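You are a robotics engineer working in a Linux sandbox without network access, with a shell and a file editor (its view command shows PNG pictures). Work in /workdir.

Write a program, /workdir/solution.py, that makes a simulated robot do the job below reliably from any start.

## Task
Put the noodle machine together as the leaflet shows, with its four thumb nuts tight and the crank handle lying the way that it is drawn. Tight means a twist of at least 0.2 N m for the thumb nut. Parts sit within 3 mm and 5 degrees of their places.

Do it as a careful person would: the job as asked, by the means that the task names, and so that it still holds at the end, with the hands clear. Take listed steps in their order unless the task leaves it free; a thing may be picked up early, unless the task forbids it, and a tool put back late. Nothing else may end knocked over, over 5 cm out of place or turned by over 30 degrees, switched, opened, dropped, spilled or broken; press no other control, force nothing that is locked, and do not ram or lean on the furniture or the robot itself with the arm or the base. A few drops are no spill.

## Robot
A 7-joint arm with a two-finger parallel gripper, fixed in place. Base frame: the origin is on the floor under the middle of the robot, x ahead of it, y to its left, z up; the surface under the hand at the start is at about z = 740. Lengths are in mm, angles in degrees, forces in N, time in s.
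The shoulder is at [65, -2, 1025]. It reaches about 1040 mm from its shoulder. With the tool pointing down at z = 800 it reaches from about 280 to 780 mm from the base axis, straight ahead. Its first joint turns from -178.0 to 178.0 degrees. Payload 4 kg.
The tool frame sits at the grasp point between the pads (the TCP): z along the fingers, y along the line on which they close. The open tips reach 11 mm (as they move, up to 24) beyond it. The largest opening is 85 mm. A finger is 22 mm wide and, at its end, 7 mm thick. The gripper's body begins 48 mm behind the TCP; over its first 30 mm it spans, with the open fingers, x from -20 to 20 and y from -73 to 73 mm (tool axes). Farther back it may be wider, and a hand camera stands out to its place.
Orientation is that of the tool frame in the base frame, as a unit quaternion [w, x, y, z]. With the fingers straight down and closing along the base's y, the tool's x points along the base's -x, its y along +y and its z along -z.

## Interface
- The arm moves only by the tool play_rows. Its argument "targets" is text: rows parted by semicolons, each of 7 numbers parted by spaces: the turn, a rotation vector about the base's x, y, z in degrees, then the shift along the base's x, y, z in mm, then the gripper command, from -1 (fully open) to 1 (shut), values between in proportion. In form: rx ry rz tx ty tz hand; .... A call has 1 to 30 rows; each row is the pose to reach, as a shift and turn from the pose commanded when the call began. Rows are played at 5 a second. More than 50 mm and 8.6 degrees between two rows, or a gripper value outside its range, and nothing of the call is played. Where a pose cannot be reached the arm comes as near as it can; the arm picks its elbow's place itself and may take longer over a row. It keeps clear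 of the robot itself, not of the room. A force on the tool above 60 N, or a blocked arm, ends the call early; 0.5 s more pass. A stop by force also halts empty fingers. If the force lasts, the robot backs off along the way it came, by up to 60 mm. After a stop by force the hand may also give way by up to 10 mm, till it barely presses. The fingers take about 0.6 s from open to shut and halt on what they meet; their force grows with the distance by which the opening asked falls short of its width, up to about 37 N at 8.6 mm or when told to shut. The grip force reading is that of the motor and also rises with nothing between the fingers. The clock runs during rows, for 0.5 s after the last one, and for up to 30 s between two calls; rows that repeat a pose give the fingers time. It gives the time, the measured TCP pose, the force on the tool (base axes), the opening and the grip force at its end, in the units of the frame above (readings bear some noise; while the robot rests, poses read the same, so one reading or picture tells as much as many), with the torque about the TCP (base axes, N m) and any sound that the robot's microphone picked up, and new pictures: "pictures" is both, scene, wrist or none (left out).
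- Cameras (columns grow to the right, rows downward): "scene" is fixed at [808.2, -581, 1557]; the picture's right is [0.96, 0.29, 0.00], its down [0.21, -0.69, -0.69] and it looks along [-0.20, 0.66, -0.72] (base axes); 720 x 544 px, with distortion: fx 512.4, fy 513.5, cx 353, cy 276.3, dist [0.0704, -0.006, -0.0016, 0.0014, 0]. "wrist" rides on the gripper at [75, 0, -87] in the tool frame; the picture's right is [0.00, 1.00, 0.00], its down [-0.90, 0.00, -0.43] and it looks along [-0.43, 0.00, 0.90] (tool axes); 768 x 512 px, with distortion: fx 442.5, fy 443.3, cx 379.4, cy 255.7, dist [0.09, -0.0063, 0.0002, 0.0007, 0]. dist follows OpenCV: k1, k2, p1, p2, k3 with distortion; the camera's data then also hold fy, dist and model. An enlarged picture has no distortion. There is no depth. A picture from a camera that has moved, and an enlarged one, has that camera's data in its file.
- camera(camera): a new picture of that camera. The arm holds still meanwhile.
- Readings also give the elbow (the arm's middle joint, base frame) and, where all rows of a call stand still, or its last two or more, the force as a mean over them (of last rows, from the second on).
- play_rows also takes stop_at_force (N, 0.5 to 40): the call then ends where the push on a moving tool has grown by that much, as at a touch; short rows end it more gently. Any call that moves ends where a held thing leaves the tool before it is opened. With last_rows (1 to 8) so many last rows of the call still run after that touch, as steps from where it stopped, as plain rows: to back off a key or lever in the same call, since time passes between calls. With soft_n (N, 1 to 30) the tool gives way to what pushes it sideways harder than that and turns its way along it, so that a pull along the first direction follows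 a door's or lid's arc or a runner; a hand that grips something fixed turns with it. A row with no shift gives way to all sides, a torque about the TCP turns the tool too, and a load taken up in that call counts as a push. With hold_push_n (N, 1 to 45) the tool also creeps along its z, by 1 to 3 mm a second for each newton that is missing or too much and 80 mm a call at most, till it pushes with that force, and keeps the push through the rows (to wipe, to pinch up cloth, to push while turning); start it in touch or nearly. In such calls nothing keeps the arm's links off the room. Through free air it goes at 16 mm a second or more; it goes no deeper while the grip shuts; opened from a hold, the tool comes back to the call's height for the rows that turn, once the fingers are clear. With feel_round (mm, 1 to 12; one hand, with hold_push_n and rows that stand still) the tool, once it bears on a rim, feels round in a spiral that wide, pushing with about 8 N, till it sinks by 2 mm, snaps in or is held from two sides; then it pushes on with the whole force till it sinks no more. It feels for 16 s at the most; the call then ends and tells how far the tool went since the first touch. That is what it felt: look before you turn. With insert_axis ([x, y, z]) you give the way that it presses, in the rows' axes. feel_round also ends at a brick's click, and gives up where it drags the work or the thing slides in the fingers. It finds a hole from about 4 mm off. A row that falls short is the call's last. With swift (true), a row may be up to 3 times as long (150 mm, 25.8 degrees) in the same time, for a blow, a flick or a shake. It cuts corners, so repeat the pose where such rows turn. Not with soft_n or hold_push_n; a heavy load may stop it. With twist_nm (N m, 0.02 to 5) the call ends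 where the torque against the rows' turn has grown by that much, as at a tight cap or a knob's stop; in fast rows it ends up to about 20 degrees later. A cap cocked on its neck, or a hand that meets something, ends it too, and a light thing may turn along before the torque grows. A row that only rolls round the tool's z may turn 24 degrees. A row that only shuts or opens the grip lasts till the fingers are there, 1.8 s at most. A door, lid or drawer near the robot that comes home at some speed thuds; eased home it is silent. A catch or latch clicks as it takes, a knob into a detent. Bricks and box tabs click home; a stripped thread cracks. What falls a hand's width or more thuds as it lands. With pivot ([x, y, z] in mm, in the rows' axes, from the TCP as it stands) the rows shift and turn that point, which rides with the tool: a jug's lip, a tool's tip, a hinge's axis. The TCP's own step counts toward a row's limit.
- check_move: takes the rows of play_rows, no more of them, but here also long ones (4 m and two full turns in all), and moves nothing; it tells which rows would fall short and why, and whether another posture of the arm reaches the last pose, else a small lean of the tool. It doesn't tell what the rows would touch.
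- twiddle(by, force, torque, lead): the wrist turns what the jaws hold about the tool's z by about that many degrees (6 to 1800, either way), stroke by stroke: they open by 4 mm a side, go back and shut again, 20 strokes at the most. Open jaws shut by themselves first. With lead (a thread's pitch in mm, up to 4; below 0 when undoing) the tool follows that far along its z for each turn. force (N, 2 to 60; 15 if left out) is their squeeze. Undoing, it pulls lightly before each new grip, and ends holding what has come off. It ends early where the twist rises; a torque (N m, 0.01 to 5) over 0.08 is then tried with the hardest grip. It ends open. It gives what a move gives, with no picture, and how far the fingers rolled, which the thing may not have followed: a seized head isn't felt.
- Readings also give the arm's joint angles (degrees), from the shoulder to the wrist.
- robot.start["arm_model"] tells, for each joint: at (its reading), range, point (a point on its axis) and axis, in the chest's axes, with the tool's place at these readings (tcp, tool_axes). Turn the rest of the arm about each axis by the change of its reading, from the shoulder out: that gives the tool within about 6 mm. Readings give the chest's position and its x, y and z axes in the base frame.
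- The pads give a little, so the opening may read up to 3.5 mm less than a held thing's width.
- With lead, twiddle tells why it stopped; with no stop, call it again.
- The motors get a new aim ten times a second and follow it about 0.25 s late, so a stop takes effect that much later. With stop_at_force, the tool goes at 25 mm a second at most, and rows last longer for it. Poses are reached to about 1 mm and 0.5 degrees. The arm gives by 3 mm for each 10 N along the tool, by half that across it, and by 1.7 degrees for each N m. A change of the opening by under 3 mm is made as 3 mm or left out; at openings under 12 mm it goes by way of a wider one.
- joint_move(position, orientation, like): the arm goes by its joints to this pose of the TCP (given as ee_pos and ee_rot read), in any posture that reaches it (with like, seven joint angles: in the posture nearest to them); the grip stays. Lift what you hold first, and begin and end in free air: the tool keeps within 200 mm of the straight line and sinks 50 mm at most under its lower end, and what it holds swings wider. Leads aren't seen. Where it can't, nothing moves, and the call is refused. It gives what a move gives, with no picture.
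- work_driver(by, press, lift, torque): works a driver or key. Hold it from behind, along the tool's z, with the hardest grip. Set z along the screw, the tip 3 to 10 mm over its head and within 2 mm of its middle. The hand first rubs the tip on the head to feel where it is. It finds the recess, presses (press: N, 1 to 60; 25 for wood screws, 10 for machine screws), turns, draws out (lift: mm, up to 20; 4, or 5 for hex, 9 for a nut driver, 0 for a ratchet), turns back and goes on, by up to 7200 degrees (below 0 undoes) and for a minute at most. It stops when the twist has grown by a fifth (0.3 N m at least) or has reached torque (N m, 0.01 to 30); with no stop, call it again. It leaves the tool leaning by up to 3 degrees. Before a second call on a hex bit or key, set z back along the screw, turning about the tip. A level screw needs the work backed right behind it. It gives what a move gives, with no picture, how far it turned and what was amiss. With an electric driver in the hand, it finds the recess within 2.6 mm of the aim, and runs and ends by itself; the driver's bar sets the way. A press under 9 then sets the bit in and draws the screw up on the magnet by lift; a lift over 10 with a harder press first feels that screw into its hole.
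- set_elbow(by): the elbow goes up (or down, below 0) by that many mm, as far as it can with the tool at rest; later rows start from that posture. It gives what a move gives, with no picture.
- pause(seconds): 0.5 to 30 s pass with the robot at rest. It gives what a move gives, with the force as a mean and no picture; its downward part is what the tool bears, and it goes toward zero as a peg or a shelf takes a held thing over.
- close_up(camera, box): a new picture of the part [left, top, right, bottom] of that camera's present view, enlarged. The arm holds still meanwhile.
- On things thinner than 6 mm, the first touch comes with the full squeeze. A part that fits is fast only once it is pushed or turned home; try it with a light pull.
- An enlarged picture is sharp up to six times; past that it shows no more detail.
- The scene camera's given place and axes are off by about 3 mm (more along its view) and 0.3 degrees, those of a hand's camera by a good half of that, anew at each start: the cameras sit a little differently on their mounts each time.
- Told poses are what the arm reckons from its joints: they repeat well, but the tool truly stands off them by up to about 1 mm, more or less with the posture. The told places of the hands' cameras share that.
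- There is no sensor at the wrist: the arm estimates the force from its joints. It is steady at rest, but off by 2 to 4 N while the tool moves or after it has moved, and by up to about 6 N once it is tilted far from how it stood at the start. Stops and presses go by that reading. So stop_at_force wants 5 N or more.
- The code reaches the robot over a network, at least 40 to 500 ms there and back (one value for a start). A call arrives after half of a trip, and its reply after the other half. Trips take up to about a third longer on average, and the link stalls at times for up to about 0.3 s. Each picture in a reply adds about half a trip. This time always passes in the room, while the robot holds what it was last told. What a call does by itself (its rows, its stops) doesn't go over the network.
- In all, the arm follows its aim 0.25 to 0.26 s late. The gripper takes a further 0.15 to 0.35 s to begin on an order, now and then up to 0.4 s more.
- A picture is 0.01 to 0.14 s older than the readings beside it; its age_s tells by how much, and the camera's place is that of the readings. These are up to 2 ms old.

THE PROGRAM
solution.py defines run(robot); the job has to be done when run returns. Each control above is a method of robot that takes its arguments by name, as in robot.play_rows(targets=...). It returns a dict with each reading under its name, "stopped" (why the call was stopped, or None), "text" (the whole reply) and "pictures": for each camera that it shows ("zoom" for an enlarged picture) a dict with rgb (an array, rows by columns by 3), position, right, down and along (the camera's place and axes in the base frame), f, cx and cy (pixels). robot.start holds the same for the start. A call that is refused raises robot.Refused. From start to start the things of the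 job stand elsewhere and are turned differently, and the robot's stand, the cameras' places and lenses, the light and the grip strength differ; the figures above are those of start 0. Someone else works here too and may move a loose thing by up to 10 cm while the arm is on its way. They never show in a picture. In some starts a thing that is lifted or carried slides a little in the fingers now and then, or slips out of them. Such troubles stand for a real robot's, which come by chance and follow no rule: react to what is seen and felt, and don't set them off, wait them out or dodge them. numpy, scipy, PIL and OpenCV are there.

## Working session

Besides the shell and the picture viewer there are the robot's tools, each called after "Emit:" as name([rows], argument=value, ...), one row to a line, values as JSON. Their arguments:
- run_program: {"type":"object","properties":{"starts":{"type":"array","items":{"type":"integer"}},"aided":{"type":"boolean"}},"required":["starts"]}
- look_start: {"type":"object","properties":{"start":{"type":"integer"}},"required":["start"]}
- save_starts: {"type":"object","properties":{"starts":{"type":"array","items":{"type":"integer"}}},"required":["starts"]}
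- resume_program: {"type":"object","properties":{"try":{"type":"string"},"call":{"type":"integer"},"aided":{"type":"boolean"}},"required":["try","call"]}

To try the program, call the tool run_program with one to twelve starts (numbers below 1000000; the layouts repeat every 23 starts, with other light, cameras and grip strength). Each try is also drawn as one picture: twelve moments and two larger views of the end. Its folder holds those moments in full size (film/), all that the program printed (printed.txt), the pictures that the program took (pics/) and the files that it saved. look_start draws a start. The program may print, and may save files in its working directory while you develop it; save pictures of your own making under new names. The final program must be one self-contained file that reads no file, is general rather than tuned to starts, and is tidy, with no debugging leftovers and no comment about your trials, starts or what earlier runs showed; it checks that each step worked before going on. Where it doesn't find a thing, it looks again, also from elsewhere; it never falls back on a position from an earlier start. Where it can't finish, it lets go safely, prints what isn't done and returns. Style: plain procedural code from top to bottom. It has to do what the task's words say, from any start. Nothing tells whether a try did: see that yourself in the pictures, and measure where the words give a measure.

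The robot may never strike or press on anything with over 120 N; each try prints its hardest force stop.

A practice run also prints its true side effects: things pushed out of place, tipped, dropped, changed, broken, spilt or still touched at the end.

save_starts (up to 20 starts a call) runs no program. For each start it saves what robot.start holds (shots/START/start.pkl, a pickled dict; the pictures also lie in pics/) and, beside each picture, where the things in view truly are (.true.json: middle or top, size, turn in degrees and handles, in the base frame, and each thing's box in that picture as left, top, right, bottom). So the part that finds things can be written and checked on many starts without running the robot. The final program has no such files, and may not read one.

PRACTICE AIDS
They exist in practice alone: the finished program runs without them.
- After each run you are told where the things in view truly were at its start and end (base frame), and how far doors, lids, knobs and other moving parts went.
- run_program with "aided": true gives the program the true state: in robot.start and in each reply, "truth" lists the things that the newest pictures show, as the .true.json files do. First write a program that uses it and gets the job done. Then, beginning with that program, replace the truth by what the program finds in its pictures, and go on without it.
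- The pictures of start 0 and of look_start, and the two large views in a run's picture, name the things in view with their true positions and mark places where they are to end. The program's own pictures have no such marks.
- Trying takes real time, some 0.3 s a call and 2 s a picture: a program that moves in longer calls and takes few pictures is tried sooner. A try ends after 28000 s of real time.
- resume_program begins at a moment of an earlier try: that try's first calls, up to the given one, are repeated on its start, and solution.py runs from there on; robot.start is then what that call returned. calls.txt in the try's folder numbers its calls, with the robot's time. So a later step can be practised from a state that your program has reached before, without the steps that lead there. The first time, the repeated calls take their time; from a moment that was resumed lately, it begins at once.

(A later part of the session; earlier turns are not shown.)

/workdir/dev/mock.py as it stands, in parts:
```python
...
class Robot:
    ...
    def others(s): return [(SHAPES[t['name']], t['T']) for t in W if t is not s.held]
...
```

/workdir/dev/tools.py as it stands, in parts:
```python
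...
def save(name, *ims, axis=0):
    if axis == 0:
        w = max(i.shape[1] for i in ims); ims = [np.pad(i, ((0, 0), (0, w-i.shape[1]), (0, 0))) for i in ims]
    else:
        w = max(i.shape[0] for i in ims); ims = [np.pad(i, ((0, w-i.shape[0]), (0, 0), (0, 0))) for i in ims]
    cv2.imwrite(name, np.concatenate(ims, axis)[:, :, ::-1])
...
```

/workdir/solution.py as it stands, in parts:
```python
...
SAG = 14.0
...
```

Emit:
run_program(starts=[152,147,154,159,160,138,139,140,141,142,143,144])

```text
start 152: the program ran to its end; ended at 1949 s after 615 calls; force stops 0; side effects: none; picture: runs/034_start152/film.png
truly, at the start (base frame, mm): noodle machine frame middle [563.0, 355.0, 806.0], turned -43.0 degrees; bearing block middle [618.0, 20.0, 759.0], turned -146.0 degrees; bearing block middle [758.0, 83.0, 759.0], turned -121.0 degrees; bearing block middle [794.0, 14.0, 759.0], turned 98.0 degrees; bearing block middle [544.0, 137.0, 759.0], turned 80.0 degrees; smooth roller middle [268.0, 383.0, 764.0], turned 50.0 degrees; ribbed roller middle [353.0, 488.0, 762.0], turned -131.0 degrees; clamp bar middle [774.0, -85.0, 745.0], turned -57.0 degrees; smooth roller middle [314.0, 436.0, 764.0], turned 50.0 degrees; ribbed roller middle [390.0, 530.0, 762.0], turned -131.0 degrees; clamp bar middle [711.0, -28.0, 745.0], turned 5.0 degrees; noodle catcher middle [957.0, 38.0, 758.0], turned -75.0 degrees; finger guard middle [586.0, 566.0, 752.0], turned 136.0 degrees; feed chute middle [801.0, 236.0, 752.0], turned -50.0 degrees; crank handle middle [663.0, 140.0, 749.0], turned -36.0 degrees; thumb nut middle [487.0, 567.0, 747.0], turned -9.0 degrees
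truly, at the end (base frame, mm): noodle machine frame middle [563.0, 355.0, 806.0], turned -43.0 degrees; bearing block middle [502.0, 426.0, 830.0], turned -43.0 degrees; bearing block middle [612.0, 323.0, 830.0], turned 137.0 degrees; bearing block middle [503.0, 426.0, 791.0], turned 137.0 degrees; smooth roller middle [561.0, 372.0, 798.0], turned 47.0 degrees; ribbed roller middle [500.0, 315.0, 788.0], turned -133.0 degrees; clamp bar middle [612.0, 323.0, 856.0], turned -43.0 degrees; smooth roller middle [560.0, 372.0, 837.0], turned 47.0 degrees; ribbed roller middle [518.0, 333.0, 788.0], turned -133.0 degrees; clamp bar middle [503.0, 426.0, 856.0], turned 137.0 degrees; noodle catcher middle [503.0, 317.0, 772.0], turned -44.0 degrees; finger guard middle [488.0, 302.0, 826.0], turned 137.0 degrees; feed chute middle [607.0, 427.0, 822.0], turned -44.0 degrees; crank handle middle [645.0, 248.0, 795.0], turned -43.0 degrees; thumb nut middle [629.0, 341.0, 868.0], turned -60.0 degrees; thumb nut middle [486.0, 408.0, 868.0], turned 30.0 degrees
The noodle machine is put together.

start 147: the program ran to its end; ended at 1620 s after 580 calls; force stops 0; side effects: none; picture: runs/034_start147/film.png
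truly, at the start (base frame, mm): noodle machine frame middle [570.0, 235.0, 806.0], turned -45.0 degrees; bearing block middle [538.0, 41.0, 759.0], turned -78.0 degrees; bearing block middle [563.0, -17.0, 759.0], turned -37.0 degrees; bearing block middle [380.0, 193.0, 759.0], turned 99.0 degrees; bearing block middle [629.0, -107.0, 759.0], turned -35.0 degrees; smooth roller middle [237.0, 338.0, 764.0], turned 33.0 degrees; ribbed roller middle [349.0, 413.0, 762.0], turned -148.0 degrees; clamp bar middle [892.0, 58.0, 745.0], turned -51.0 degrees; smooth roller middle [296.0, 375.0, 764.0], turned 33.0 degrees; ribbed roller middle [396.0, 442.0, 762.0], turned -148.0 degrees; clamp bar middle [739.0, -147.0, 745.0], turned -142.0 degrees; noodle catcher middle [804.0, -45.0, 758.0], turned -14.0 degrees; finger guard middle [491.0, 554.0, 752.0], turned -72.0 degrees; feed chute middle [764.0, 114.0, 752.0], turned 44.0 degrees; crank handle middle [649.0, 8.0, 749.0], turned -45.0 degrees; thumb nut middle [573.0, 454.0, 747.0], turned -94.0 degrees
truly, at the end (base frame, mm): noodle machine frame middle [570.0, 235.0, 806.0], turned -45.0 degrees; bearing block middle [619.0, 202.0, 830.0], turned -45.0 degrees; bearing block middle [619.0, 201.0, 791.0], turned -45.0 degrees; bearing block middle [513.0, 308.0, 830.0], turned 135.0 degrees; bearing block middle [512.0, 308.0, 791.0], turned -45.0 degrees; smooth roller middle [568.0, 252.0, 798.0], turned 46.0 degrees; ribbed roller middle [507.0, 197.0, 788.0], turned 45.0 degrees; clamp bar middle [619.0, 202.0, 856.0], turned -44.0 degrees; smooth roller middle [568.0, 253.0, 837.0], turned 46.0 degrees; ribbed roller middle [525.0, 214.0, 788.0], turned -135.0 degrees; clamp bar middle [513.0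, 308.0, 856.0], turned 135.0 degrees; noodle catcher middle [509.0, 198.0, 772.0], turned -45.0 degrees; finger guard middle [495.0, 184.0, 826.0], turned 135.0 degrees; feed chute middle [617.0, 306.0, 822.0], turned 135.0 degrees; crank handle middle [649.0, 125.0, 795.0], turned -45.0 degrees; thumb nut middle [495.0, 290.0, 868.0], turned -149.0 degrees
The noodle machine is put together.

start 154: the program ran to its end; ended at 1778 s after 646 calls; force stops 0; side effects: none; picture: runs/034_start154/film.png
truly, at the start (base frame, mm): noodle machine frame middle [568.0, 395.0, 806.0], turned 136.0 degrees; bearing block middle [355.0, 435.0, 759.0], turned -114.0 degrees; bearing block middle [462.0, 210.0, 759.0], turned -158.0 degrees; bearing block middle [597.0, 124.0, 759.0], turned 31.0 degrees; bearing block middle [614.0, 60.0, 759.0], turned 162.0 degrees; smooth roller middle [203.0, 500.0, 764.0], turned 38.0 degrees; ribbed roller middle [308.0, 583.0, 762.0], turned -144.0 degrees; clamp bar middle [702.0, 33.0, 745.0], turned 23.0 degrees; smooth roller middle [259.0, 542.0, 764.0], turned 38.0 degrees; ribbed roller middle [353.0, 617.0, 762.0], turned -144.0 degrees; clamp bar middle [742.0, 305.0, 745.0], turned -77.0 degrees; noodle catcher middle [782.0, 101.0, 758.0], turned -40.0 degrees; finger guard middle [487.0, 780.0, 752.0], turned 128.0 degrees; feed chute middle [847.0, 198.0, 752.0], turned -38.0 degrees; crank handle middle [657.0, 217.0, 749.0], turned -145.0 degrees; thumb nut middle [510.0, 178.0, 747.0], turned -79.0 degrees
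truly, at the end (base frame, mm): noodle machine frame middle [568.0, 395.0, 806.0], turned 136.0 degrees; bearing block middle [627.0, 324.0, 791.0], turned -44.0 degrees; bearing block middle [519.0, 427.0, 791.0], turned -44.0 degrees; bearing block middle [627.0, 323.0, 830.0], turned 136.0 degrees; bearing block middle [519.0, 427.0, 830.0], turned 137.0 degrees; smooth roller middle [571.0, 378.0, 798.0], turned -133.0 degrees; ribbed roller middle [629.0, 436.0, 788.0], turned 46.0 degrees; clamp bar middle [627.0, 324.0, 856.0], turned -44.0 degrees; smooth roller middle [570.0, 377.0, 837.0], turned -133.0 degrees; ribbed roller middle [612.0, 416.0, 788.0], turned -134.0 degrees; clamp bar middle [519.0, 426.0, 856.0], turned -43.0 degrees; noodle catcher middle [628.0, 433.0, 772.0], turned 137.0 degrees; finger guard middle [642.0, 448.0, 826.0], turned 136.0 degrees; feed chute middle [524.0, 323.0, 822.0], turned -43.0 degrees; crank handle middle [486.0, 502.0, 795.0], turned 136.0 degrees; thumb nut middle [502.0, 409.0, 868.0], turned 140.0 degrees
thumb nut: the fingers missed the thumb nut
The noodle machine is put together.

start 159: the program ran to its end; ended at 1733 s after 622 calls; force stops 0; side effects: none; picture: runs/034_start159/film.png
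truly, at the start (base frame, mm): noodle machine frame middle [642.0, 272.0, 806.0], turned 46.0 degrees; bearing block middle [527.0, 155.0, 759.0], turned 133.0 degrees; bearing block middle [451.0, 135.0, 759.0], turned 137.0 degrees; bearing block middle [701.0, 76.0, 759.0], turned -57.0 degrees; bearing block middle [673.0, -38.0, 759.0], turned 63.0 degrees; smooth roller middle [320.0, 314.0, 764.0], turned 46.0 degrees; ribbed roller middle [411.0, 412.0, 762.0], turned -135.0 degrees; clamp bar middle [803.0, -140.0, 745.0], turned 15.0 degrees; smooth roller middle [369.0, 364.0, 764.0], turned 46.0 degrees; ribbed roller middle [451.0, 451.0, 762.0], turned -135.0 degrees; clamp bar middle [720.0, -95.0, 745.0], turned -172.0 degrees; noodle catcher middle [870.0, -42.0, 758.0], turned -45.0 degrees; finger guard middle [544.0, 519.0, 752.0], turned -12.0 degrees; feed chute middle [991.0, 3.0, 752.0], turned 150.0 degrees; crank handle middle [816.0, 150.0, 749.0], turned -36.0 degrees; thumb nut middle [473.0, 190.0, 747.0], turned 57.0 degrees
truly, at the end (base frame, mm): noodle machine frame middle [617.0, 279.0, 806.0], turned 57.0 degrees; bearing block middle [639.0, 334.0, 830.0], turned 57.0 degrees; bearing block middle [557.0, 207.0, 791.0], turned 57.0 degrees; bearing block middle [557.0, 208.0, 830.0], turned -123.0 degrees; bearing block middle [639.0, 334.0, 791.0], turned 57.0 degrees; smooth roller middle [600.0, 274.0, 798.0], turned 148.0 degrees; ribbed roller middle [667.0, 225.0, 788.0], turned -33.0 degrees; clamp bar middle [639.0, 334.0, 856.0], turned 57.0 degrees; smooth roller middle [601.0, 274.0, 837.0], turned 148.0 degrees; ribbed roller middle [646.0, 239.0, 788.0], turned 147.0 degrees; clamp bar middle [558.0, 208.0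, 856.0], turned -123.0 degrees; noodle catcher middle [665.0, 227.0, 772.0], turned 57.0 degrees; finger guard middle [681.0, 216.0, 826.0], turned 57.0 degrees; feed chute middle [538.0, 310.0, 822.0], turned -123.0 degrees; crank handle middle [707.0, 379.0, 795.0], turned 57.0 degrees; thumb nut middle [578.0, 194.0, 868.0], turned 100.0 degrees
The noodle machine is put together.

start 160: the program ran to its end; ended at 1829 s after 646 calls; force stops 0; side effects: none; picture: runs/034_start160/film.png
truly, at the start (base frame, mm): noodle machine frame middle [689.0, -91.0, 806.0], turned -88.0 degrees; bearing block middle [467.0, -43.0, 759.0], turned 158.0 degrees; bearing block middle [751.0, -311.0, 759.0], turned 156.0 degrees; bearing block middle [515.0, -301.0, 759.0], turned -141.0 degrees; bearing block middle [715.0, -247.0, 759.0], turned 10.0 degrees; smooth roller middle [487.0, 229.0, 764.0], turned 1.0 degrees; ribbed roller middle [621.0, 234.0, 762.0], turned -180.0 degrees; clamp bar middle [490.0, -395.0, 745.0], turned -146.0 degrees; smooth roller middle [557.0, 230.0, 764.0], turned 1.0 degrees; ribbed roller middle [677.0, 235.0, 762.0], turned -180.0 degrees; clamp bar middle [501.0, -507.0, 745.0], turned 179.0 degrees; noodle catcher middle [619.0, -438.0, 758.0], turned -85.0 degrees; finger guard middle [839.0, 158.0, 752.0], turned 147.0 degrees; feed chute middle [748.0, -523.0, 752.0], turned 101.0 degrees; crank handle middle [622.0, -290.0, 749.0], turned 25.0 degrees; thumb nut middle [516.0, -107.0, 747.0], turned 28.0 degrees
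truly, at the end (base frame, mm): noodle machine frame middle [689.0, -91.0, 806.0], turned -88.0 degrees; bearing block middle [702.0, -147.0, 791.0], turned 92.0 degrees; bearing block middle [702.0, -148.0, 830.0], turned 92.0 degrees; bearing block middle [698.0, 2.0, 791.0], turned -89.0 degrees; bearing block middle [697.0, 2.0, 830.0], turned 92.0 degrees; smooth roller middle [700.0, -77.0, 798.0], turned 2.0 degrees; ribbed roller middle [617.0, -75.0, 788.0], turned -178.0 degrees; clamp bar middle [703.0, -148.0, 856.0], turned 92.0 degrees; smooth roller middle [700.0, -77.0, 837.0], turned 2.0 degrees; ribbed roller middle [642.0, -74.0, 788.0], turned 2.0 degrees; clamp bar middle [697.0, 2.0, 856.0], turned 92.0 degrees; noodle catcher middle [621.0, -75.0, 772.0], turned -88.0 degrees; finger guard middle [600.0, -75.0, 826.0], turned 92.0 degrees; feed chute middle [772.0, -71.0, 822.0], turned 92.0 degrees; crank handle middle [672.0, -224.0, 795.0], turned -88.0 degrees; thumb nut middle [673.0, 1.0, 868.0], turned 19.0 degrees
catcher: the fingers missed the catcher
The noodle machine is put together.

start 138: the program ran to its end; ended at 1863 s after 650 calls; force stops 0; side effects: none; picture: runs/034_start138/film.png
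truly, at the start (base frame, mm): noodle machine frame middle [579.0, 223.0, 806.0], turned -44.0 degrees; bearing block middle [364.0, 197.0, 759.0], turned -43.0 degrees; bearing block middle [614.0, -15.0, 759.0], turned -134.0 degrees; bearing block middle [733.0, 114.0, 759.0], turned 13.0 degrees; bearing block middle [683.0, -116.0, 759.0], turned -151.0 degrees; smooth roller middle [290.0, 309.0, 764.0], turned 43.0 degrees; ribbed roller middle [388.0, 401.0, 762.0], turned -138.0 degrees; clamp bar middle [731.0, -183.0, 745.0], turned -54.0 degrees; smooth roller middle [342.0, 356.0, 764.0], turned 43.0 degrees; ribbed roller middle [429.0, 439.0, 762.0], turned -138.0 degrees; clamp bar middle [794.0, -214.0, 745.0], turned -28.0 degrees; noodle catcher middle [824.0, -57.0, 758.0], turned -51.0 degrees; finger guard middle [607.0, 511.0, 752.0], turned 87.0 degrees; feed chute middle [881.0, 42.0, 752.0], turned -48.0 degrees; crank handle middle [694.0, 32.0, 749.0], turned -50.0 degrees; thumb nut middle [240.0, 258.0, 747.0], turned -57.0 degrees
truly, at the end (base frame, mm): noodle machine frame middle [579.0, 223.0, 806.0], turned -44.0 degrees; bearing block middle [628.0, 190.0, 830.0], turned -44.0 degrees; bearing block middle [520.0, 295.0, 791.0], turned -44.0 degrees; bearing block middle [520.0, 296.0, 830.0], turned -44.0 degrees; smooth roller middle [577.0, 240.0, 798.0], turned 47.0 degrees; ribbed roller middle [516.0, 184.0, 788.0], turned -134.0 degrees; clamp bar middle [520.0, 295.0, 856.0], turned -44.0 degrees; smooth roller middle [577.0, 241.0, 837.0], turned -134.0 degrees; ribbed roller middle [534.0, 202.0, 788.0], turned 46.0 degrees; clamp bar middle [628.0, 191.0, 856.0], turned -44.0 degrees; noodle catcher middle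 [520.0, 186.0, 772.0], turned -44.0 degrees; finger guard middle [504.0, 171.0, 826.0], turned -44.0 degrees; feed chute middle [624.0, 295.0, 822.0], turned -44.0 degrees; crank handle middle [660.0, 114.0, 795.0], turned -44.0 degrees; thumb nut middle [645.0, 208.0, 868.0], turned -103.0 degrees; thumb nut middle [503.0, 278.0, 868.0], turned 66.0 degrees
smooth roller: the smooth roller slipped out of the fingers
thumb nut: the thumb nut slipped out of the fingers
The noodle machine is put together.

start 139: the program ran to its end; ended at 1820 s after 626 calls; force stops 0; side effects: none; picture: runs/034_start139/film.png
truly, at the start (base frame, mm): noodle machine frame middle [590.0, 299.0, 806.0], turned -53.0 degrees; bearing block middle [817.0, 228.0, 759.0], turned 165.0 degrees; bearing block middle [620.0, 70.0, 759.0], turned 175.0 degrees; bearing block middle [504.0, 116.0, 759.0], turned -152.0 degrees; bearing block middle [752.0, -94.0, 759.0], turned -119.0 degrees; smooth roller middle [290.0, 354.0, 764.0], turned 48.0 degrees; ribbed roller middle [378.0, 455.0, 762.0], turned -133.0 degrees; clamp bar middle [613.0, -8.0, 745.0], turned 38.0 degrees; smooth roller middle [338.0, 405.0, 764.0], turned 48.0 degrees; ribbed roller middle [416.0, 496.0, 762.0], turned -133.0 degrees; clamp bar middle [766.0, -148.0, 745.0], turned -46.0 degrees; noodle catcher middle [822.0, -10.0, 758.0], turned -53.0 degrees; finger guard middle [601.0, 617.0, 752.0], turned -148.0 degrees; feed chute middle [897.0, 115.0, 752.0], turned -34.0 degrees; crank handle middle [718.0, 113.0, 749.0], turned 16.0 degrees; thumb nut middle [445.0, 204.0, 747.0], turned -50.0 degrees
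truly, at the end (base frame, mm): noodle machine frame middle [590.0, 299.0, 806.0], turned -53.0 degrees; bearing block middle [633.0, 260.0, 830.0], turned 127.0 degrees; bearing block middle [634.0, 260.0, 791.0], turned 127.0 degrees; bearing block middle [543.0, 379.0, 791.0], turned -53.0 degrees; bearing block middle [542.0, 379.0, 830.0], turned -53.0 degrees; smooth roller middle [591.0, 315.0, 798.0], turned 38.0 degrees; ribbed roller middle [522.0, 269.0, 788.0], turned -143.0 degrees; clamp bar middle [543.0, 379.0, 856.0], turned -53.0 degrees; smooth roller middle [590.0, 316.0, 837.0], turned 38.0 degrees; ribbed roller middle [542.0, 285.0, 788.0], turned 37.0 degrees; clamp bar middle [634.0, 259.0, 856.0], turned 127.0 degrees; noodle catcher middle [525.0, 271.0, 772.0], turned -53.0 degrees; finger guard middle [509.0, 259.0, 826.0], turned 127.0 degrees; feed chute middle [645.0, 364.0, 822.0], turned 127.0 degrees; crank handle middle [654.0, 180.0, 795.0], turned -53.0 degrees; thumb nut middle [562.0, 394.0, 868.0], turned -114.0 degrees
The noodle machine is put together.

start 140: the program ran to its end; ended at 1713 s after 618 calls; force stops 0; side effects: none; picture: runs/034_start140/film.png
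truly, at the start (base frame, mm): noodle machine frame middle [523.0, 358.0, 806.0], turned -41.0 degrees; bearing block middle [513.0, 134.0, 759.0], turned -38.0 degrees; bearing block middle [477.0, 174.0, 759.0], turned -138.0 degrees; bearing block middle [599.0, 14.0, 759.0], turned 143.0 degrees; bearing block middle [543.0, 28.0, 759.0], turned 121.0 degrees; smooth roller middle [214.0, 420.0, 764.0], turned 46.0 degrees; ribbed roller middle [305.0, 518.0, 762.0], turned -135.0 degrees; clamp bar middle [670.0, -22.0, 745.0], turned 43.0 degrees; smooth roller middle [263.0, 470.0, 764.0], turned 46.0 degrees; ribbed roller middle [345.0, 557.0, 762.0], turned -135.0 degrees; clamp bar middle [710.0, -82.0, 745.0], turned -47.0 degrees; noodle catcher middle [779.0, 34.0, 758.0], turned -57.0 degrees; finger guard middle [511.0, 628.0, 752.0], turned 70.0 degrees; feed chute middle [830.0, 163.0, 752.0], turned -48.0 degrees; crank handle middle [652.0, 137.0, 749.0], turned -48.0 degrees; thumb nut middle [360.0, 279.0, 747.0], turned 157.0 degrees
truly, at the end (base frame, mm): noodle machine frame middle [523.0, 358.0, 806.0], turned -41.0 degrees; bearing block middle [461.0, 427.0, 791.0], turned -41.0 degrees; bearing block middle [574.0, 329.0, 830.0], turned 139.0 degrees; bearing block middle [460.0, 427.0, 830.0], turned 139.0 degrees; smooth roller middle [520.0, 375.0, 798.0], turned 49.0 degrees; ribbed roller middle [463.0, 316.0, 788.0], turned -131.0 degrees; clamp bar middle [461.0, 427.0, 856.0], turned -41.0 degrees; smooth roller middle [521.0, 376.0, 837.0], turned 50.0 degrees; ribbed roller middle [480.0, 335.0, 788.0], turned 49.0 degrees; clamp bar middle [573.0, 329.0, 856.0], turned -41.0 degrees; noodle catcher middle [465.0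, 318.0, 772.0], turned -41.0 degrees; finger guard middle [452.0, 303.0, 826.0], turned -41.0 degrees; feed chute middle [564.0, 432.0, 822.0], turned -41.0 degrees; crank handle middle [610.0, 254.0, 795.0], turned -41.0 degrees; thumb nut middle [445.0, 409.0, 868.0], turned 115.0 degrees; thumb nut middle [558.0, 310.0, 868.0], turned 114.0 degrees
thumb nut: the thumb nut slipped out of the fingers
The noodle machine is put together.

start 141: the program ran to its end; ended at 1623 s after 598 calls; force stops 0; side effects: none; picture: runs/034_start141/film.png
truly, at the start (base frame, mm): noodle machine frame middle [393.0, 411.0, 806.0], turned -45.0 degrees; bearing block middle [567.0, 289.0, 759.0], turned -165.0 degrees; bearing block middle [280.0, 256.0, 759.0], turned 29.0 degrees; bearing block middle [547.0, 65.0, 759.0], turned 76.0 degrees; bearing block middle [580.0, 352.0, 759.0], turned -147.0 degrees; smooth roller middle [65.0, 470.0, 764.0], turned 44.0 degrees; ribbed roller middle [160.0, 565.0, 762.0], turned -137.0 degrees; clamp bar middle [410.0, 127.0, 745.0], turned 180.0 degrees; smooth roller middle [116.0, 518.0, 764.0], turned 44.0 degrees; ribbed roller middle [201.0, 603.0, 762.0], turned -137.0 degrees; clamp bar middle [529.0, -16.0, 745.0], turned 41.0 degrees; noodle catcher middle [613.0, 145.0, 758.0], turned -26.0 degrees; finger guard middle [315.0, 763.0, 752.0], turned -78.0 degrees; feed chute middle [703.0, 226.0, 752.0], turned -38.0 degrees; crank handle middle [476.0, 229.0, 749.0], turned 118.0 degrees; thumb nut middle [496.0, 619.0, 747.0], turned 110.0 degrees
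truly, at the end (base frame, mm): noodle machine frame middle [393.0, 411.0, 806.0], turned -45.0 degrees; bearing block middle [335.0, 484.0, 791.0], turned -45.0 degrees; bearing block middle [442.0, 379.0, 830.0], turned -45.0 degrees; bearing block middle [336.0, 484.0, 830.0], turned 135.0 degrees; bearing block middle [441.0, 378.0, 791.0], turned -45.0 degrees; smooth roller middle [391.0, 428.0, 798.0], turned 46.0 degrees; ribbed roller middle [330.0, 373.0, 788.0], turned -135.0 degrees; clamp bar middle [442.0, 378.0, 856.0], turned 135.0 degrees; smooth roller middle [391.0, 428.0, 837.0], turned 46.0 degrees; ribbed roller middle [349.0, 390.0, 788.0], turned 45.0 degrees; clamp bar middle [335.0, 484.0, 856.0], turned 135.0 degrees; noodle catcher middle [333.0, 375.0, 772.0], turned -45.0 degrees; finger guard middle [318.0, 360.0, 826.0], turned -45.0 degrees; feed chute middle [439.0, 482.0, 822.0], turned -45.0 degrees; crank handle middle [473.0, 302.0, 795.0], turned -45.0 degrees; thumb nut middle [459.0, 396.0, 868.0], turned 53.0 degrees
The noodle machine is put together.

start 142: the program ran to its end; ended at 1668 s after 611 calls; force stops 0; side effects: none; picture: runs/034_start142/film.png
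truly, at the start (base frame, mm): noodle machine frame middle [535.0, 340.0, 806.0], turned -45.0 degrees; bearing block middle [489.0, 117.0, 759.0], turned 117.0 degrees; bearing block middle [656.0, 27.0, 759.0], turned 33.0 degrees; bearing block middle [692.0, -102.0, 759.0], turned -120.0 degrees; bearing block middle [669.0, -35.0, 759.0], turned 108.0 degrees; smooth roller middle [199.0, 460.0, 764.0], turned 34.0 degrees; ribbed roller middle [309.0, 535.0, 762.0], turned -147.0 degrees; clamp bar middle [654.0, 153.0, 745.0], turned -94.0 degrees; smooth roller middle [258.0, 497.0, 764.0], turned 34.0 degrees; ribbed roller middle [356.0, 566.0, 762.0], turned -147.0 degrees; clamp bar middle [923.0, 42.0, 745.0], turned 105.0 degrees; noodle catcher middle [772.0, 96.0, 758.0], turned -45.0 degrees; finger guard middle [587.0, 642.0, 752.0], turned 140.0 degrees; feed chute middle [834.0, 163.0, 752.0], turned -45.0 degrees; crank handle middle [705.0, 249.0, 749.0], turned -131.0 degrees; thumb nut middle [479.0, 176.0, 747.0], turned -169.0 degrees
truly, at the end (base frame, mm): noodle machine frame middle [535.0, 340.0, 806.0], turned -45.0 degrees; bearing block middle [583.0, 308.0, 830.0], turned 135.0 degrees; bearing block middle [477.0, 414.0, 830.0], turned 135.0 degrees; bearing block middle [477.0, 414.0, 791.0], turned -45.0 degrees; bearing block middle [583.0, 307.0, 791.0], turned 135.0 degrees; smooth roller middle [534.0, 358.0, 798.0], turned 46.0 degrees; ribbed roller middle [472.0, 302.0, 788.0], turned -135.0 degrees; clamp bar middle [477.0, 413.0, 856.0], turned 135.0 degrees; smooth roller middle [534.0, 358.0, 837.0], turned 46.0 degrees; ribbed roller middle [489.0, 321.0, 788.0], turned 45.0 degrees; clamp bar middle [583.0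, 307.0, 856.0], turned 135.0 degrees; noodle catcher middle [475.0, 305.0, 772.0], turned -45.0 degrees; finger guard middle [460.0, 290.0, 826.0], turned 135.0 degrees; feed chute middle [581.0, 412.0, 822.0], turned -45.0 degrees; crank handle middle [614.0, 231.0, 795.0], turned -45.0 degrees; thumb nut middle [495.0, 431.0, 868.0], turned 134.0 degrees
clamp bar: the clamp bar slipped out of the fingers
The noodle machine is put together.

start 143: the program ran to its end; ended at 2203 s after 760 calls; force stops 0; side effects: none; picture: runs/034_start143/film.png
truly, at the start (base frame, mm): noodle machine frame middle [535.0, 270.0, 806.0], turned -45.0 degrees; bearing block middle [496.0, 62.0, 759.0], turned -90.0 degrees; bearing block middle [590.0, -88.0, 759.0], turned -26.0 degrees; bearing block middle [436.0, 129.0, 759.0], turned 90.0 degrees; bearing block middle [733.0, 165.0, 759.0], turned 141.0 degrees; smooth roller middle [205.0, 365.0, 764.0], turned 34.0 degrees; ribbed roller middle [315.0, 442.0, 762.0], turned -147.0 degrees; clamp bar middle [669.0, -47.0, 745.0], turned 175.0 degrees; smooth roller middle [263.0, 403.0, 764.0], turned 34.0 degrees; ribbed roller middle [361.0, 473.0, 762.0], turned -147.0 degrees; clamp bar middle [710.0, -155.0, 745.0], turned -76.0 degrees; noodle catcher middle [777.0, -13.0, 758.0], turned -43.0 degrees; finger guard middle [510.0, 612.0, 752.0], turned -62.0 degrees; feed chute middle [824.0, 92.0, 752.0], turned -43.0 degrees; crank handle middle [640.0, 85.0, 749.0], turned -45.0 degrees; thumb nut middle [363.0, 186.0, 747.0], turned 143.0 degrees
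truly, at the end (base frame, mm): noodle machine frame middle [535.0, 270.0, 806.0], turned -45.0 degrees; bearing block middle [583.0, 237.0, 791.0], turned -45.0 degrees; bearing block middle [476.0, 343.0, 830.0], turned -45.0 degrees; bearing block middle [477.0, 343.0, 791.0], turned 136.0 degrees; bearing block middle [583.0, 238.0, 830.0], turned 135.0 degrees; smooth roller middle [532.0, 288.0, 798.0], turned 46.0 degrees; ribbed roller middle [472.0, 231.0, 788.0], turned -135.0 degrees; clamp bar middle [477.0, 343.0, 856.0], turned -45.0 degrees; smooth roller middle [533.0, 287.0, 837.0], turned -135.0 degrees; ribbed roller middle [490.0, 250.0, 788.0], turned -135.0 degrees; clamp bar middle [583.0, 237.0, 856.0], turned -45.0 degrees; noodle catcher middle [474.0, 234.0, 772.0], turned -45.0 degrees; finger guard middle [460.0, 220.0, 826.0], turned -45.0 degrees; feed chute middle [581.0, 342.0, 822.0], turned -45.0 degrees; crank handle middle [614.0, 160.0, 795.0], turned -45.0 degrees; thumb nut middle [566.0, 220.0, 868.0], turned 111.0 degrees
smooth roller: the smooth roller slipped out of the fingers
clamp bar: the clamp bar slipped out of the fingers
thumb nut: the thumb nut slipped out of the fingers
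thumb nut: the thumb nut slipped out of the fingers
crank handle: the crank handle does not go in
The noodle machine is put together.

start 144: the program ran to its end; ended at 2206 s after 732 calls; force stops 0; side effects: none; picture: runs/034_start144/film.png
truly, at the start (base frame, mm): noodle machine frame middle [551.0, 278.0, 806.0], turned -46.0 degrees; bearing block middle [395.0, 183.0, 759.0], turned -107.0 degrees; bearing block middle [486.0, 68.0, 759.0], turned -94.0 degrees; bearing block middle [733.0, 235.0, 759.0], turned -80.0 degrees; bearing block middle [706.0, -192.0, 759.0], turned 99.0 degrees; smooth roller middle [206.0, 388.0, 764.0], turned 37.0 degrees; ribbed roller middle [312.0, 471.0, 762.0], turned -144.0 degrees; clamp bar middle [552.0, 28.0, 745.0], turned -136.0 degrees; smooth roller middle [263.0, 430.0, 764.0], turned 37.0 degrees; ribbed roller middle [357.0, 504.0, 762.0], turned -144.0 degrees; clamp bar middle [711.0, -130.0, 745.0], turned -133.0 degrees; noodle catcher middle [778.0, -16.0, 758.0], turned -43.0 degrees; finger guard middle [506.0, 625.0, 752.0], turned 10.0 degrees; feed chute middle [923.0, -3.0, 752.0], turned 122.0 degrees; crank handle middle [700.0, 125.0, 749.0], turned -44.0 degrees; thumb nut middle [498.0, 448.0, 747.0], turned 126.0 degrees
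truly, at the end (base frame, mm): noodle machine frame middle [551.0, 278.0, 806.0], turned -46.0 degrees; bearing block middle [495.0, 353.0, 791.0], turned -46.0 degrees; bearing block middle [599.0, 244.0, 830.0], turned -46.0 degrees; bearing block middle [495.0, 353.0, 830.0], turned -46.0 degrees; bearing block middle [599.0, 244.0, 791.0], turned 134.0 degrees; smooth roller middle [550.0, 296.0, 798.0], turned 44.0 degrees; ribbed roller middle [487.0, 241.0, 788.0], turned -137.0 degrees; clamp bar middle [599.0, 245.0, 856.0], turned 133.0 degrees; smooth roller middle [549.0, 295.0, 837.0], turned 44.0 degrees; ribbed roller middle [505.0, 259.0, 788.0], turned 44.0 degrees; clamp bar middle [496.0, 353.0, 856.0], turned 134.0 degrees; noodle catcher middle [490.0, 244.0, 772.0], turned -46.0 degrees; finger guard middle [475.0, 230.0, 826.0], turned -46.0 degrees; feed chute middle [598.0, 348.0, 822.0], turned 133.0 degrees; crank handle middle [627.0, 167.0, 795.0], turned -46.0 degrees; thumb nut middle [477.0, 336.0, 868.0], turned 66.0 degrees
bearing block: the bearing block slipped out of the fingers
clamp bar: the clamp bar slipped out of the fingers
thumb nut: the thumb nut slipped out of the fingers
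The noodle machine is put together.
```

```bash
cd /workdir && ls runs/034_start143 runs/034_start143/film && cat runs/034_start143/printed.txt && tail -n 30 runs/034_start143/calls.txt | cut -c1-260 && grep -n "twiddle\|twist" solution.py | head -30
```

```text
runs/034_start143:
calls.txt
film
film.png
pics
printed.txt
solution.py

runs/034_start143/film:
00_0s.png
01_69s.png
02_120s.png
03_168s.png
04_298s.png
05_421s.png
06_650s.png
07_959s.png
08_1279s.png
09_1564s.png
10_1974s.png
11_2203s.png
smooth roller: the smooth roller slipped out of the fingers
clamp bar: the clamp bar slipped out of the fingers
thumb nut: the thumb nut slipped out of the fingers
thumb nut: the thumb nut slipped out of the fingers
crank handle: the crank handle does not go in
The noodle machine is put together.
731 2152.8 s play_rows
732 2153.2 s camera
733 2158.3 s play_rows
734 2159.8 s play_rows
735 2160.2 s camera
736 2165.0 s play_rows
737 2165.4 s camera
738 2167.9 s play_rows
739 2169.6 s play_rows
740 2172.7 s play_rows
741 2173.8 s play_rows
742 2175.0 s play_rows
743 2176.1 s play_rows
744 2177.8 s play_rows
745 2178.2 s camera
746 2181.7 s play_rows
747 2182.1 s camera
748 2185.8 s play_rows
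749 2187.1 s play_rows
750 2188.2 s play_rows
751 2189.3 s play_rows
752 2189.7 s camera
753 2191.2 s play_rows
754 2192.3 s play_rows
755 2193.5 s play_rows
756 2196.2 s play_rows
757 2197.8 s play_rows
758 2199.8 s play_rows
759 2200.2 s camera
760 2202.7 s play_rows
729:    twist = -np.degrees(np.arctan2(side * M[2, 1], -side * M[2, 0]))
730:    return np.array([azimuth, shoulder, 0, elbow, roll, bend, twist])
741:def to_polar(T, twist_near):
742:    """A tool pose as azimuth, radius, height, lean (two numbers) and twist, seen from the arm's first axis."""
748:    twist = twist_near + wrap(heading(turn(-lean) @ R) - twist_near)
749:    return np.array([azimuth, np.hypot(*offset[:2]), T[2, 3], lean[0], lean[1], twist])
753:    azimuth, radius, height, lean_x, lean_y, twist = polar
755:    return base @ nudge([0, 0, 0, lean_x, lean_y, 0]) @ pose(yaw=twist) @ DOWN
828:    """The tool's pose and the goal, each with the twist that the last joint has there."""
1241:        twist = polar[0] + polar[5] - np.degrees(np.arctan2(wrist[..., 1], wrist[..., 0]))
1242:        awkward = np.maximum(abs(np.linalg.norm(wrist, axis=2) - 520) - 195, 0) + np.maximum(abs(twist) - 155, 0)
1349:def aimed_at(point, distance, twist=0.0):
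1354:        T = from_polar([azimuth, radius, point[2], 0, -lean, twist]) @ pose(*-aim)
1392:    stations = [aimed_at(middle_of(name, T), 380, twist) for twist in (0, 100, -100)]
1604:    views = [look_from(aimed_at([*point[:2], TABLE + 20], 380, twist)) for twist in REVIEW]
1664:    views += [look_from(aimed_at(apply(frame['T'], [10, -10, 50]), 370, twist)) for twist in (100, 0, -100)]
1902:def twist_nut(nut, seat, by, torque):
1905:    ending = take_reading(STATE['robot'].twiddle(by=by, force=20, torque=torque, lead=1.0))['stopped'] or ''
1910:    twist = re.search(r'at about ([\d.]+) N m', ending)
1911:    return 'rose to the torque' in ending or twist is not None and float(twist.group(1)) >= SNUG
1919:        if twist_nut(nut, seat, 1800, SNUG) and (twist_nut(nut, seat, 120, FIRM) or twist_nut(nut, seat, 360, SNUG)):
```

View /workdir/runs/034_start143/film.png

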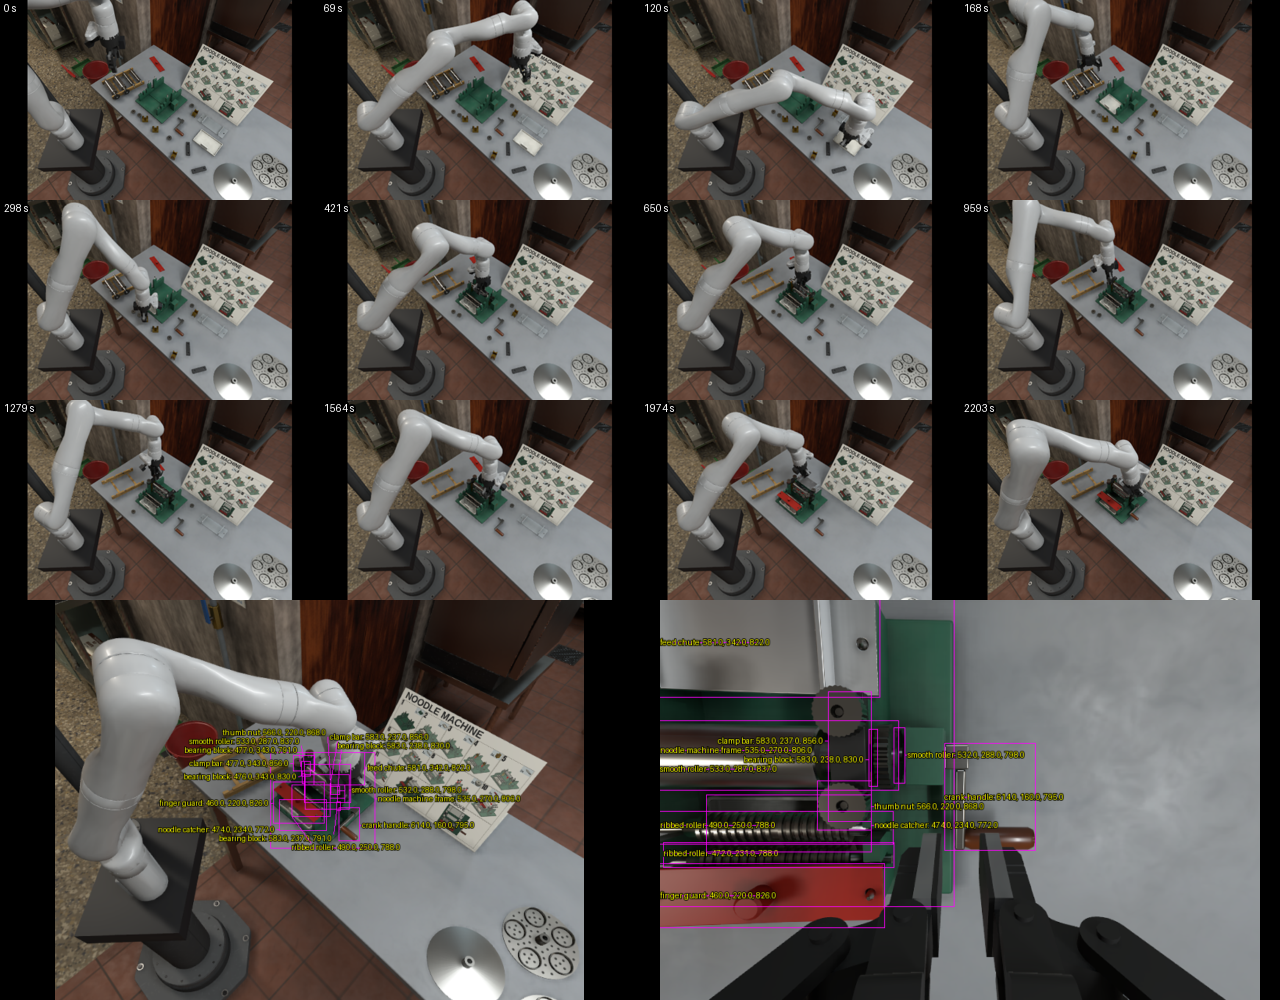

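```bash
cd /workdir
python3 - <<'E'
from PIL import Image, ImageDraw
import glob
S=[152,147,154,159,160,138,139,140,141,142,143,144]
W=Image.new('RGB',(1800,1600))
for i,s in enumerate(S):
    im=Image.open(f'runs/034_start{s}/film.png').convert('RGB').crop((660,600,1260,1000))
    ImageDraw.Draw(im).text((5,5),str(s),fill=(255,255,255))
    W.paste(im,((i%3)*600,(i//3)*400))
W.save('/tmp/end_wrist.png')
W=Image.new('RGB',(1800,1600))
for i,s in enumerate(S):
    f=sorted(glob.glob(f'runs/034_start{s}/film/*.png'))[-1]
    im=Image.open(f).convert('RGB'); print(s,im.size,f)
    im=im.crop((150,60,600,360)).resize((600,400),Image.LANCZOS)
    ImageDraw.Draw(im).text((5,5),str(s),fill=(255,255,0))
    W.paste(im,((i%3)*600,(i//3)*400))
W.save('/tmp/end_scene.png')
E
sed -n 1885,1935p solution.py; cmp solution.py runs/034_start143/solution.py && echo same
```

```text
152 (640, 400) runs/034_start152/film/11_1949s.png
147 (640, 400) runs/034_start147/film/11_1620s.png
154 (640, 400) runs/034_start154/film/11_1778s.png
159 (640, 400) runs/034_start159/film/11_1733s.png
160 (640, 400) runs/034_start160/film/11_1829s.png
138 (640, 400) runs/034_start138/film/11_1863s.png
139 (640, 400) runs/034_start139/film/11_1820s.png
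140 (640, 400) runs/034_start140/film/11_1713s.png
141 (640, 400) runs/034_start141/film/11_1623s.png
142 (640, 400) runs/034_start142/film/11_1668s.png
143 (640, 400) runs/034_start143/film/11_2203s.png
144 (640, 400) runs/034_start144/film/11_2206s.png
        if left < slack:
            return
        follow([shifted(STATE['tool'], (np.linalg.norm(entry) - left - drop) * outward)], 8.0)
        check_load()
    raise Trouble('the %s does not go in' % name)


def straddle(seat):
    """Set the open fingers round the nut, their tips just over the bar, and turn back the wound-up wrist."""
    set_opening(NUT_OPENING)
    tool = STATE['tool']
    wound = to_polar(tool, STATE['reply']['joint angles'][6])[5] - 45
    drive([tool @ pose(yaw=share * wound) for share in (0.25, 0.5, 0.75, 1)], 10.0)
    tool = STATE['tool']
    feel_to(shifted(tool, seat[:3, 3] - (4.5 + tip_length(25)) * tool[:3, 2] - tool[:3, 3]))


def twist_nut(nut, seat, by, torque):
    """Twiddle the nut on by so many degrees at the most; tells whether it came tight."""
    straddle(seat)
    ending = take_reading(STATE['robot'].twiddle(by=by, force=20, torque=torque, lead=1.0))['stopped'] or ''
    if np.linalg.norm(STATE['tool'][:2, 3] - seat[:2, 3]) > 6 or STATE['width'] < 20:
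        set_opening(NUT_OPENING)
        lose(nut)
        raise Trouble('the thumb nut is not between the fingers')
    twist = re.search(r'at about ([\d.]+) N m', ending)
    return 'rose to the torque' in ending or twist is not None and float(twist.group(1)) >= SNUG


def screw_down(nut, seat):
    """Twiddle a nut on its stud until it has twice felt tight. One that does not take the thread is drawn off."""
    STATE['held'] = None
    nut.update(T=seat, lost=False)
    for _ in range(7):
        if twist_nut(nut, seat, 1800, SNUG) and (twist_nut(nut, seat, 120, FIRM) or twist_nut(nut, seat, 360, SNUG)):
            set_opening(NUT_OPENING)
            return
    straddle(seat)
    set_opening(0)
    nut['T'] = shifted(seat, [0, 0, THREAD])
    mark_load(nut, {'G': inverse(nut['T']) @ STATE['tool']})
    if not feel_to(shifted(STATE['tool'], [0, 0, 20]), 12.0):
        raise Trouble('the thumb nut does not take the thread')
    STATE['held'] = None
    set_opening(NUT_OPENING)
    lose(nut)
    raise Trouble('the thumb nut is not tight')


def return_to_nut(nut, place):
    """Bring the open fingers down round a nut that already sits on its stud."""
same
```

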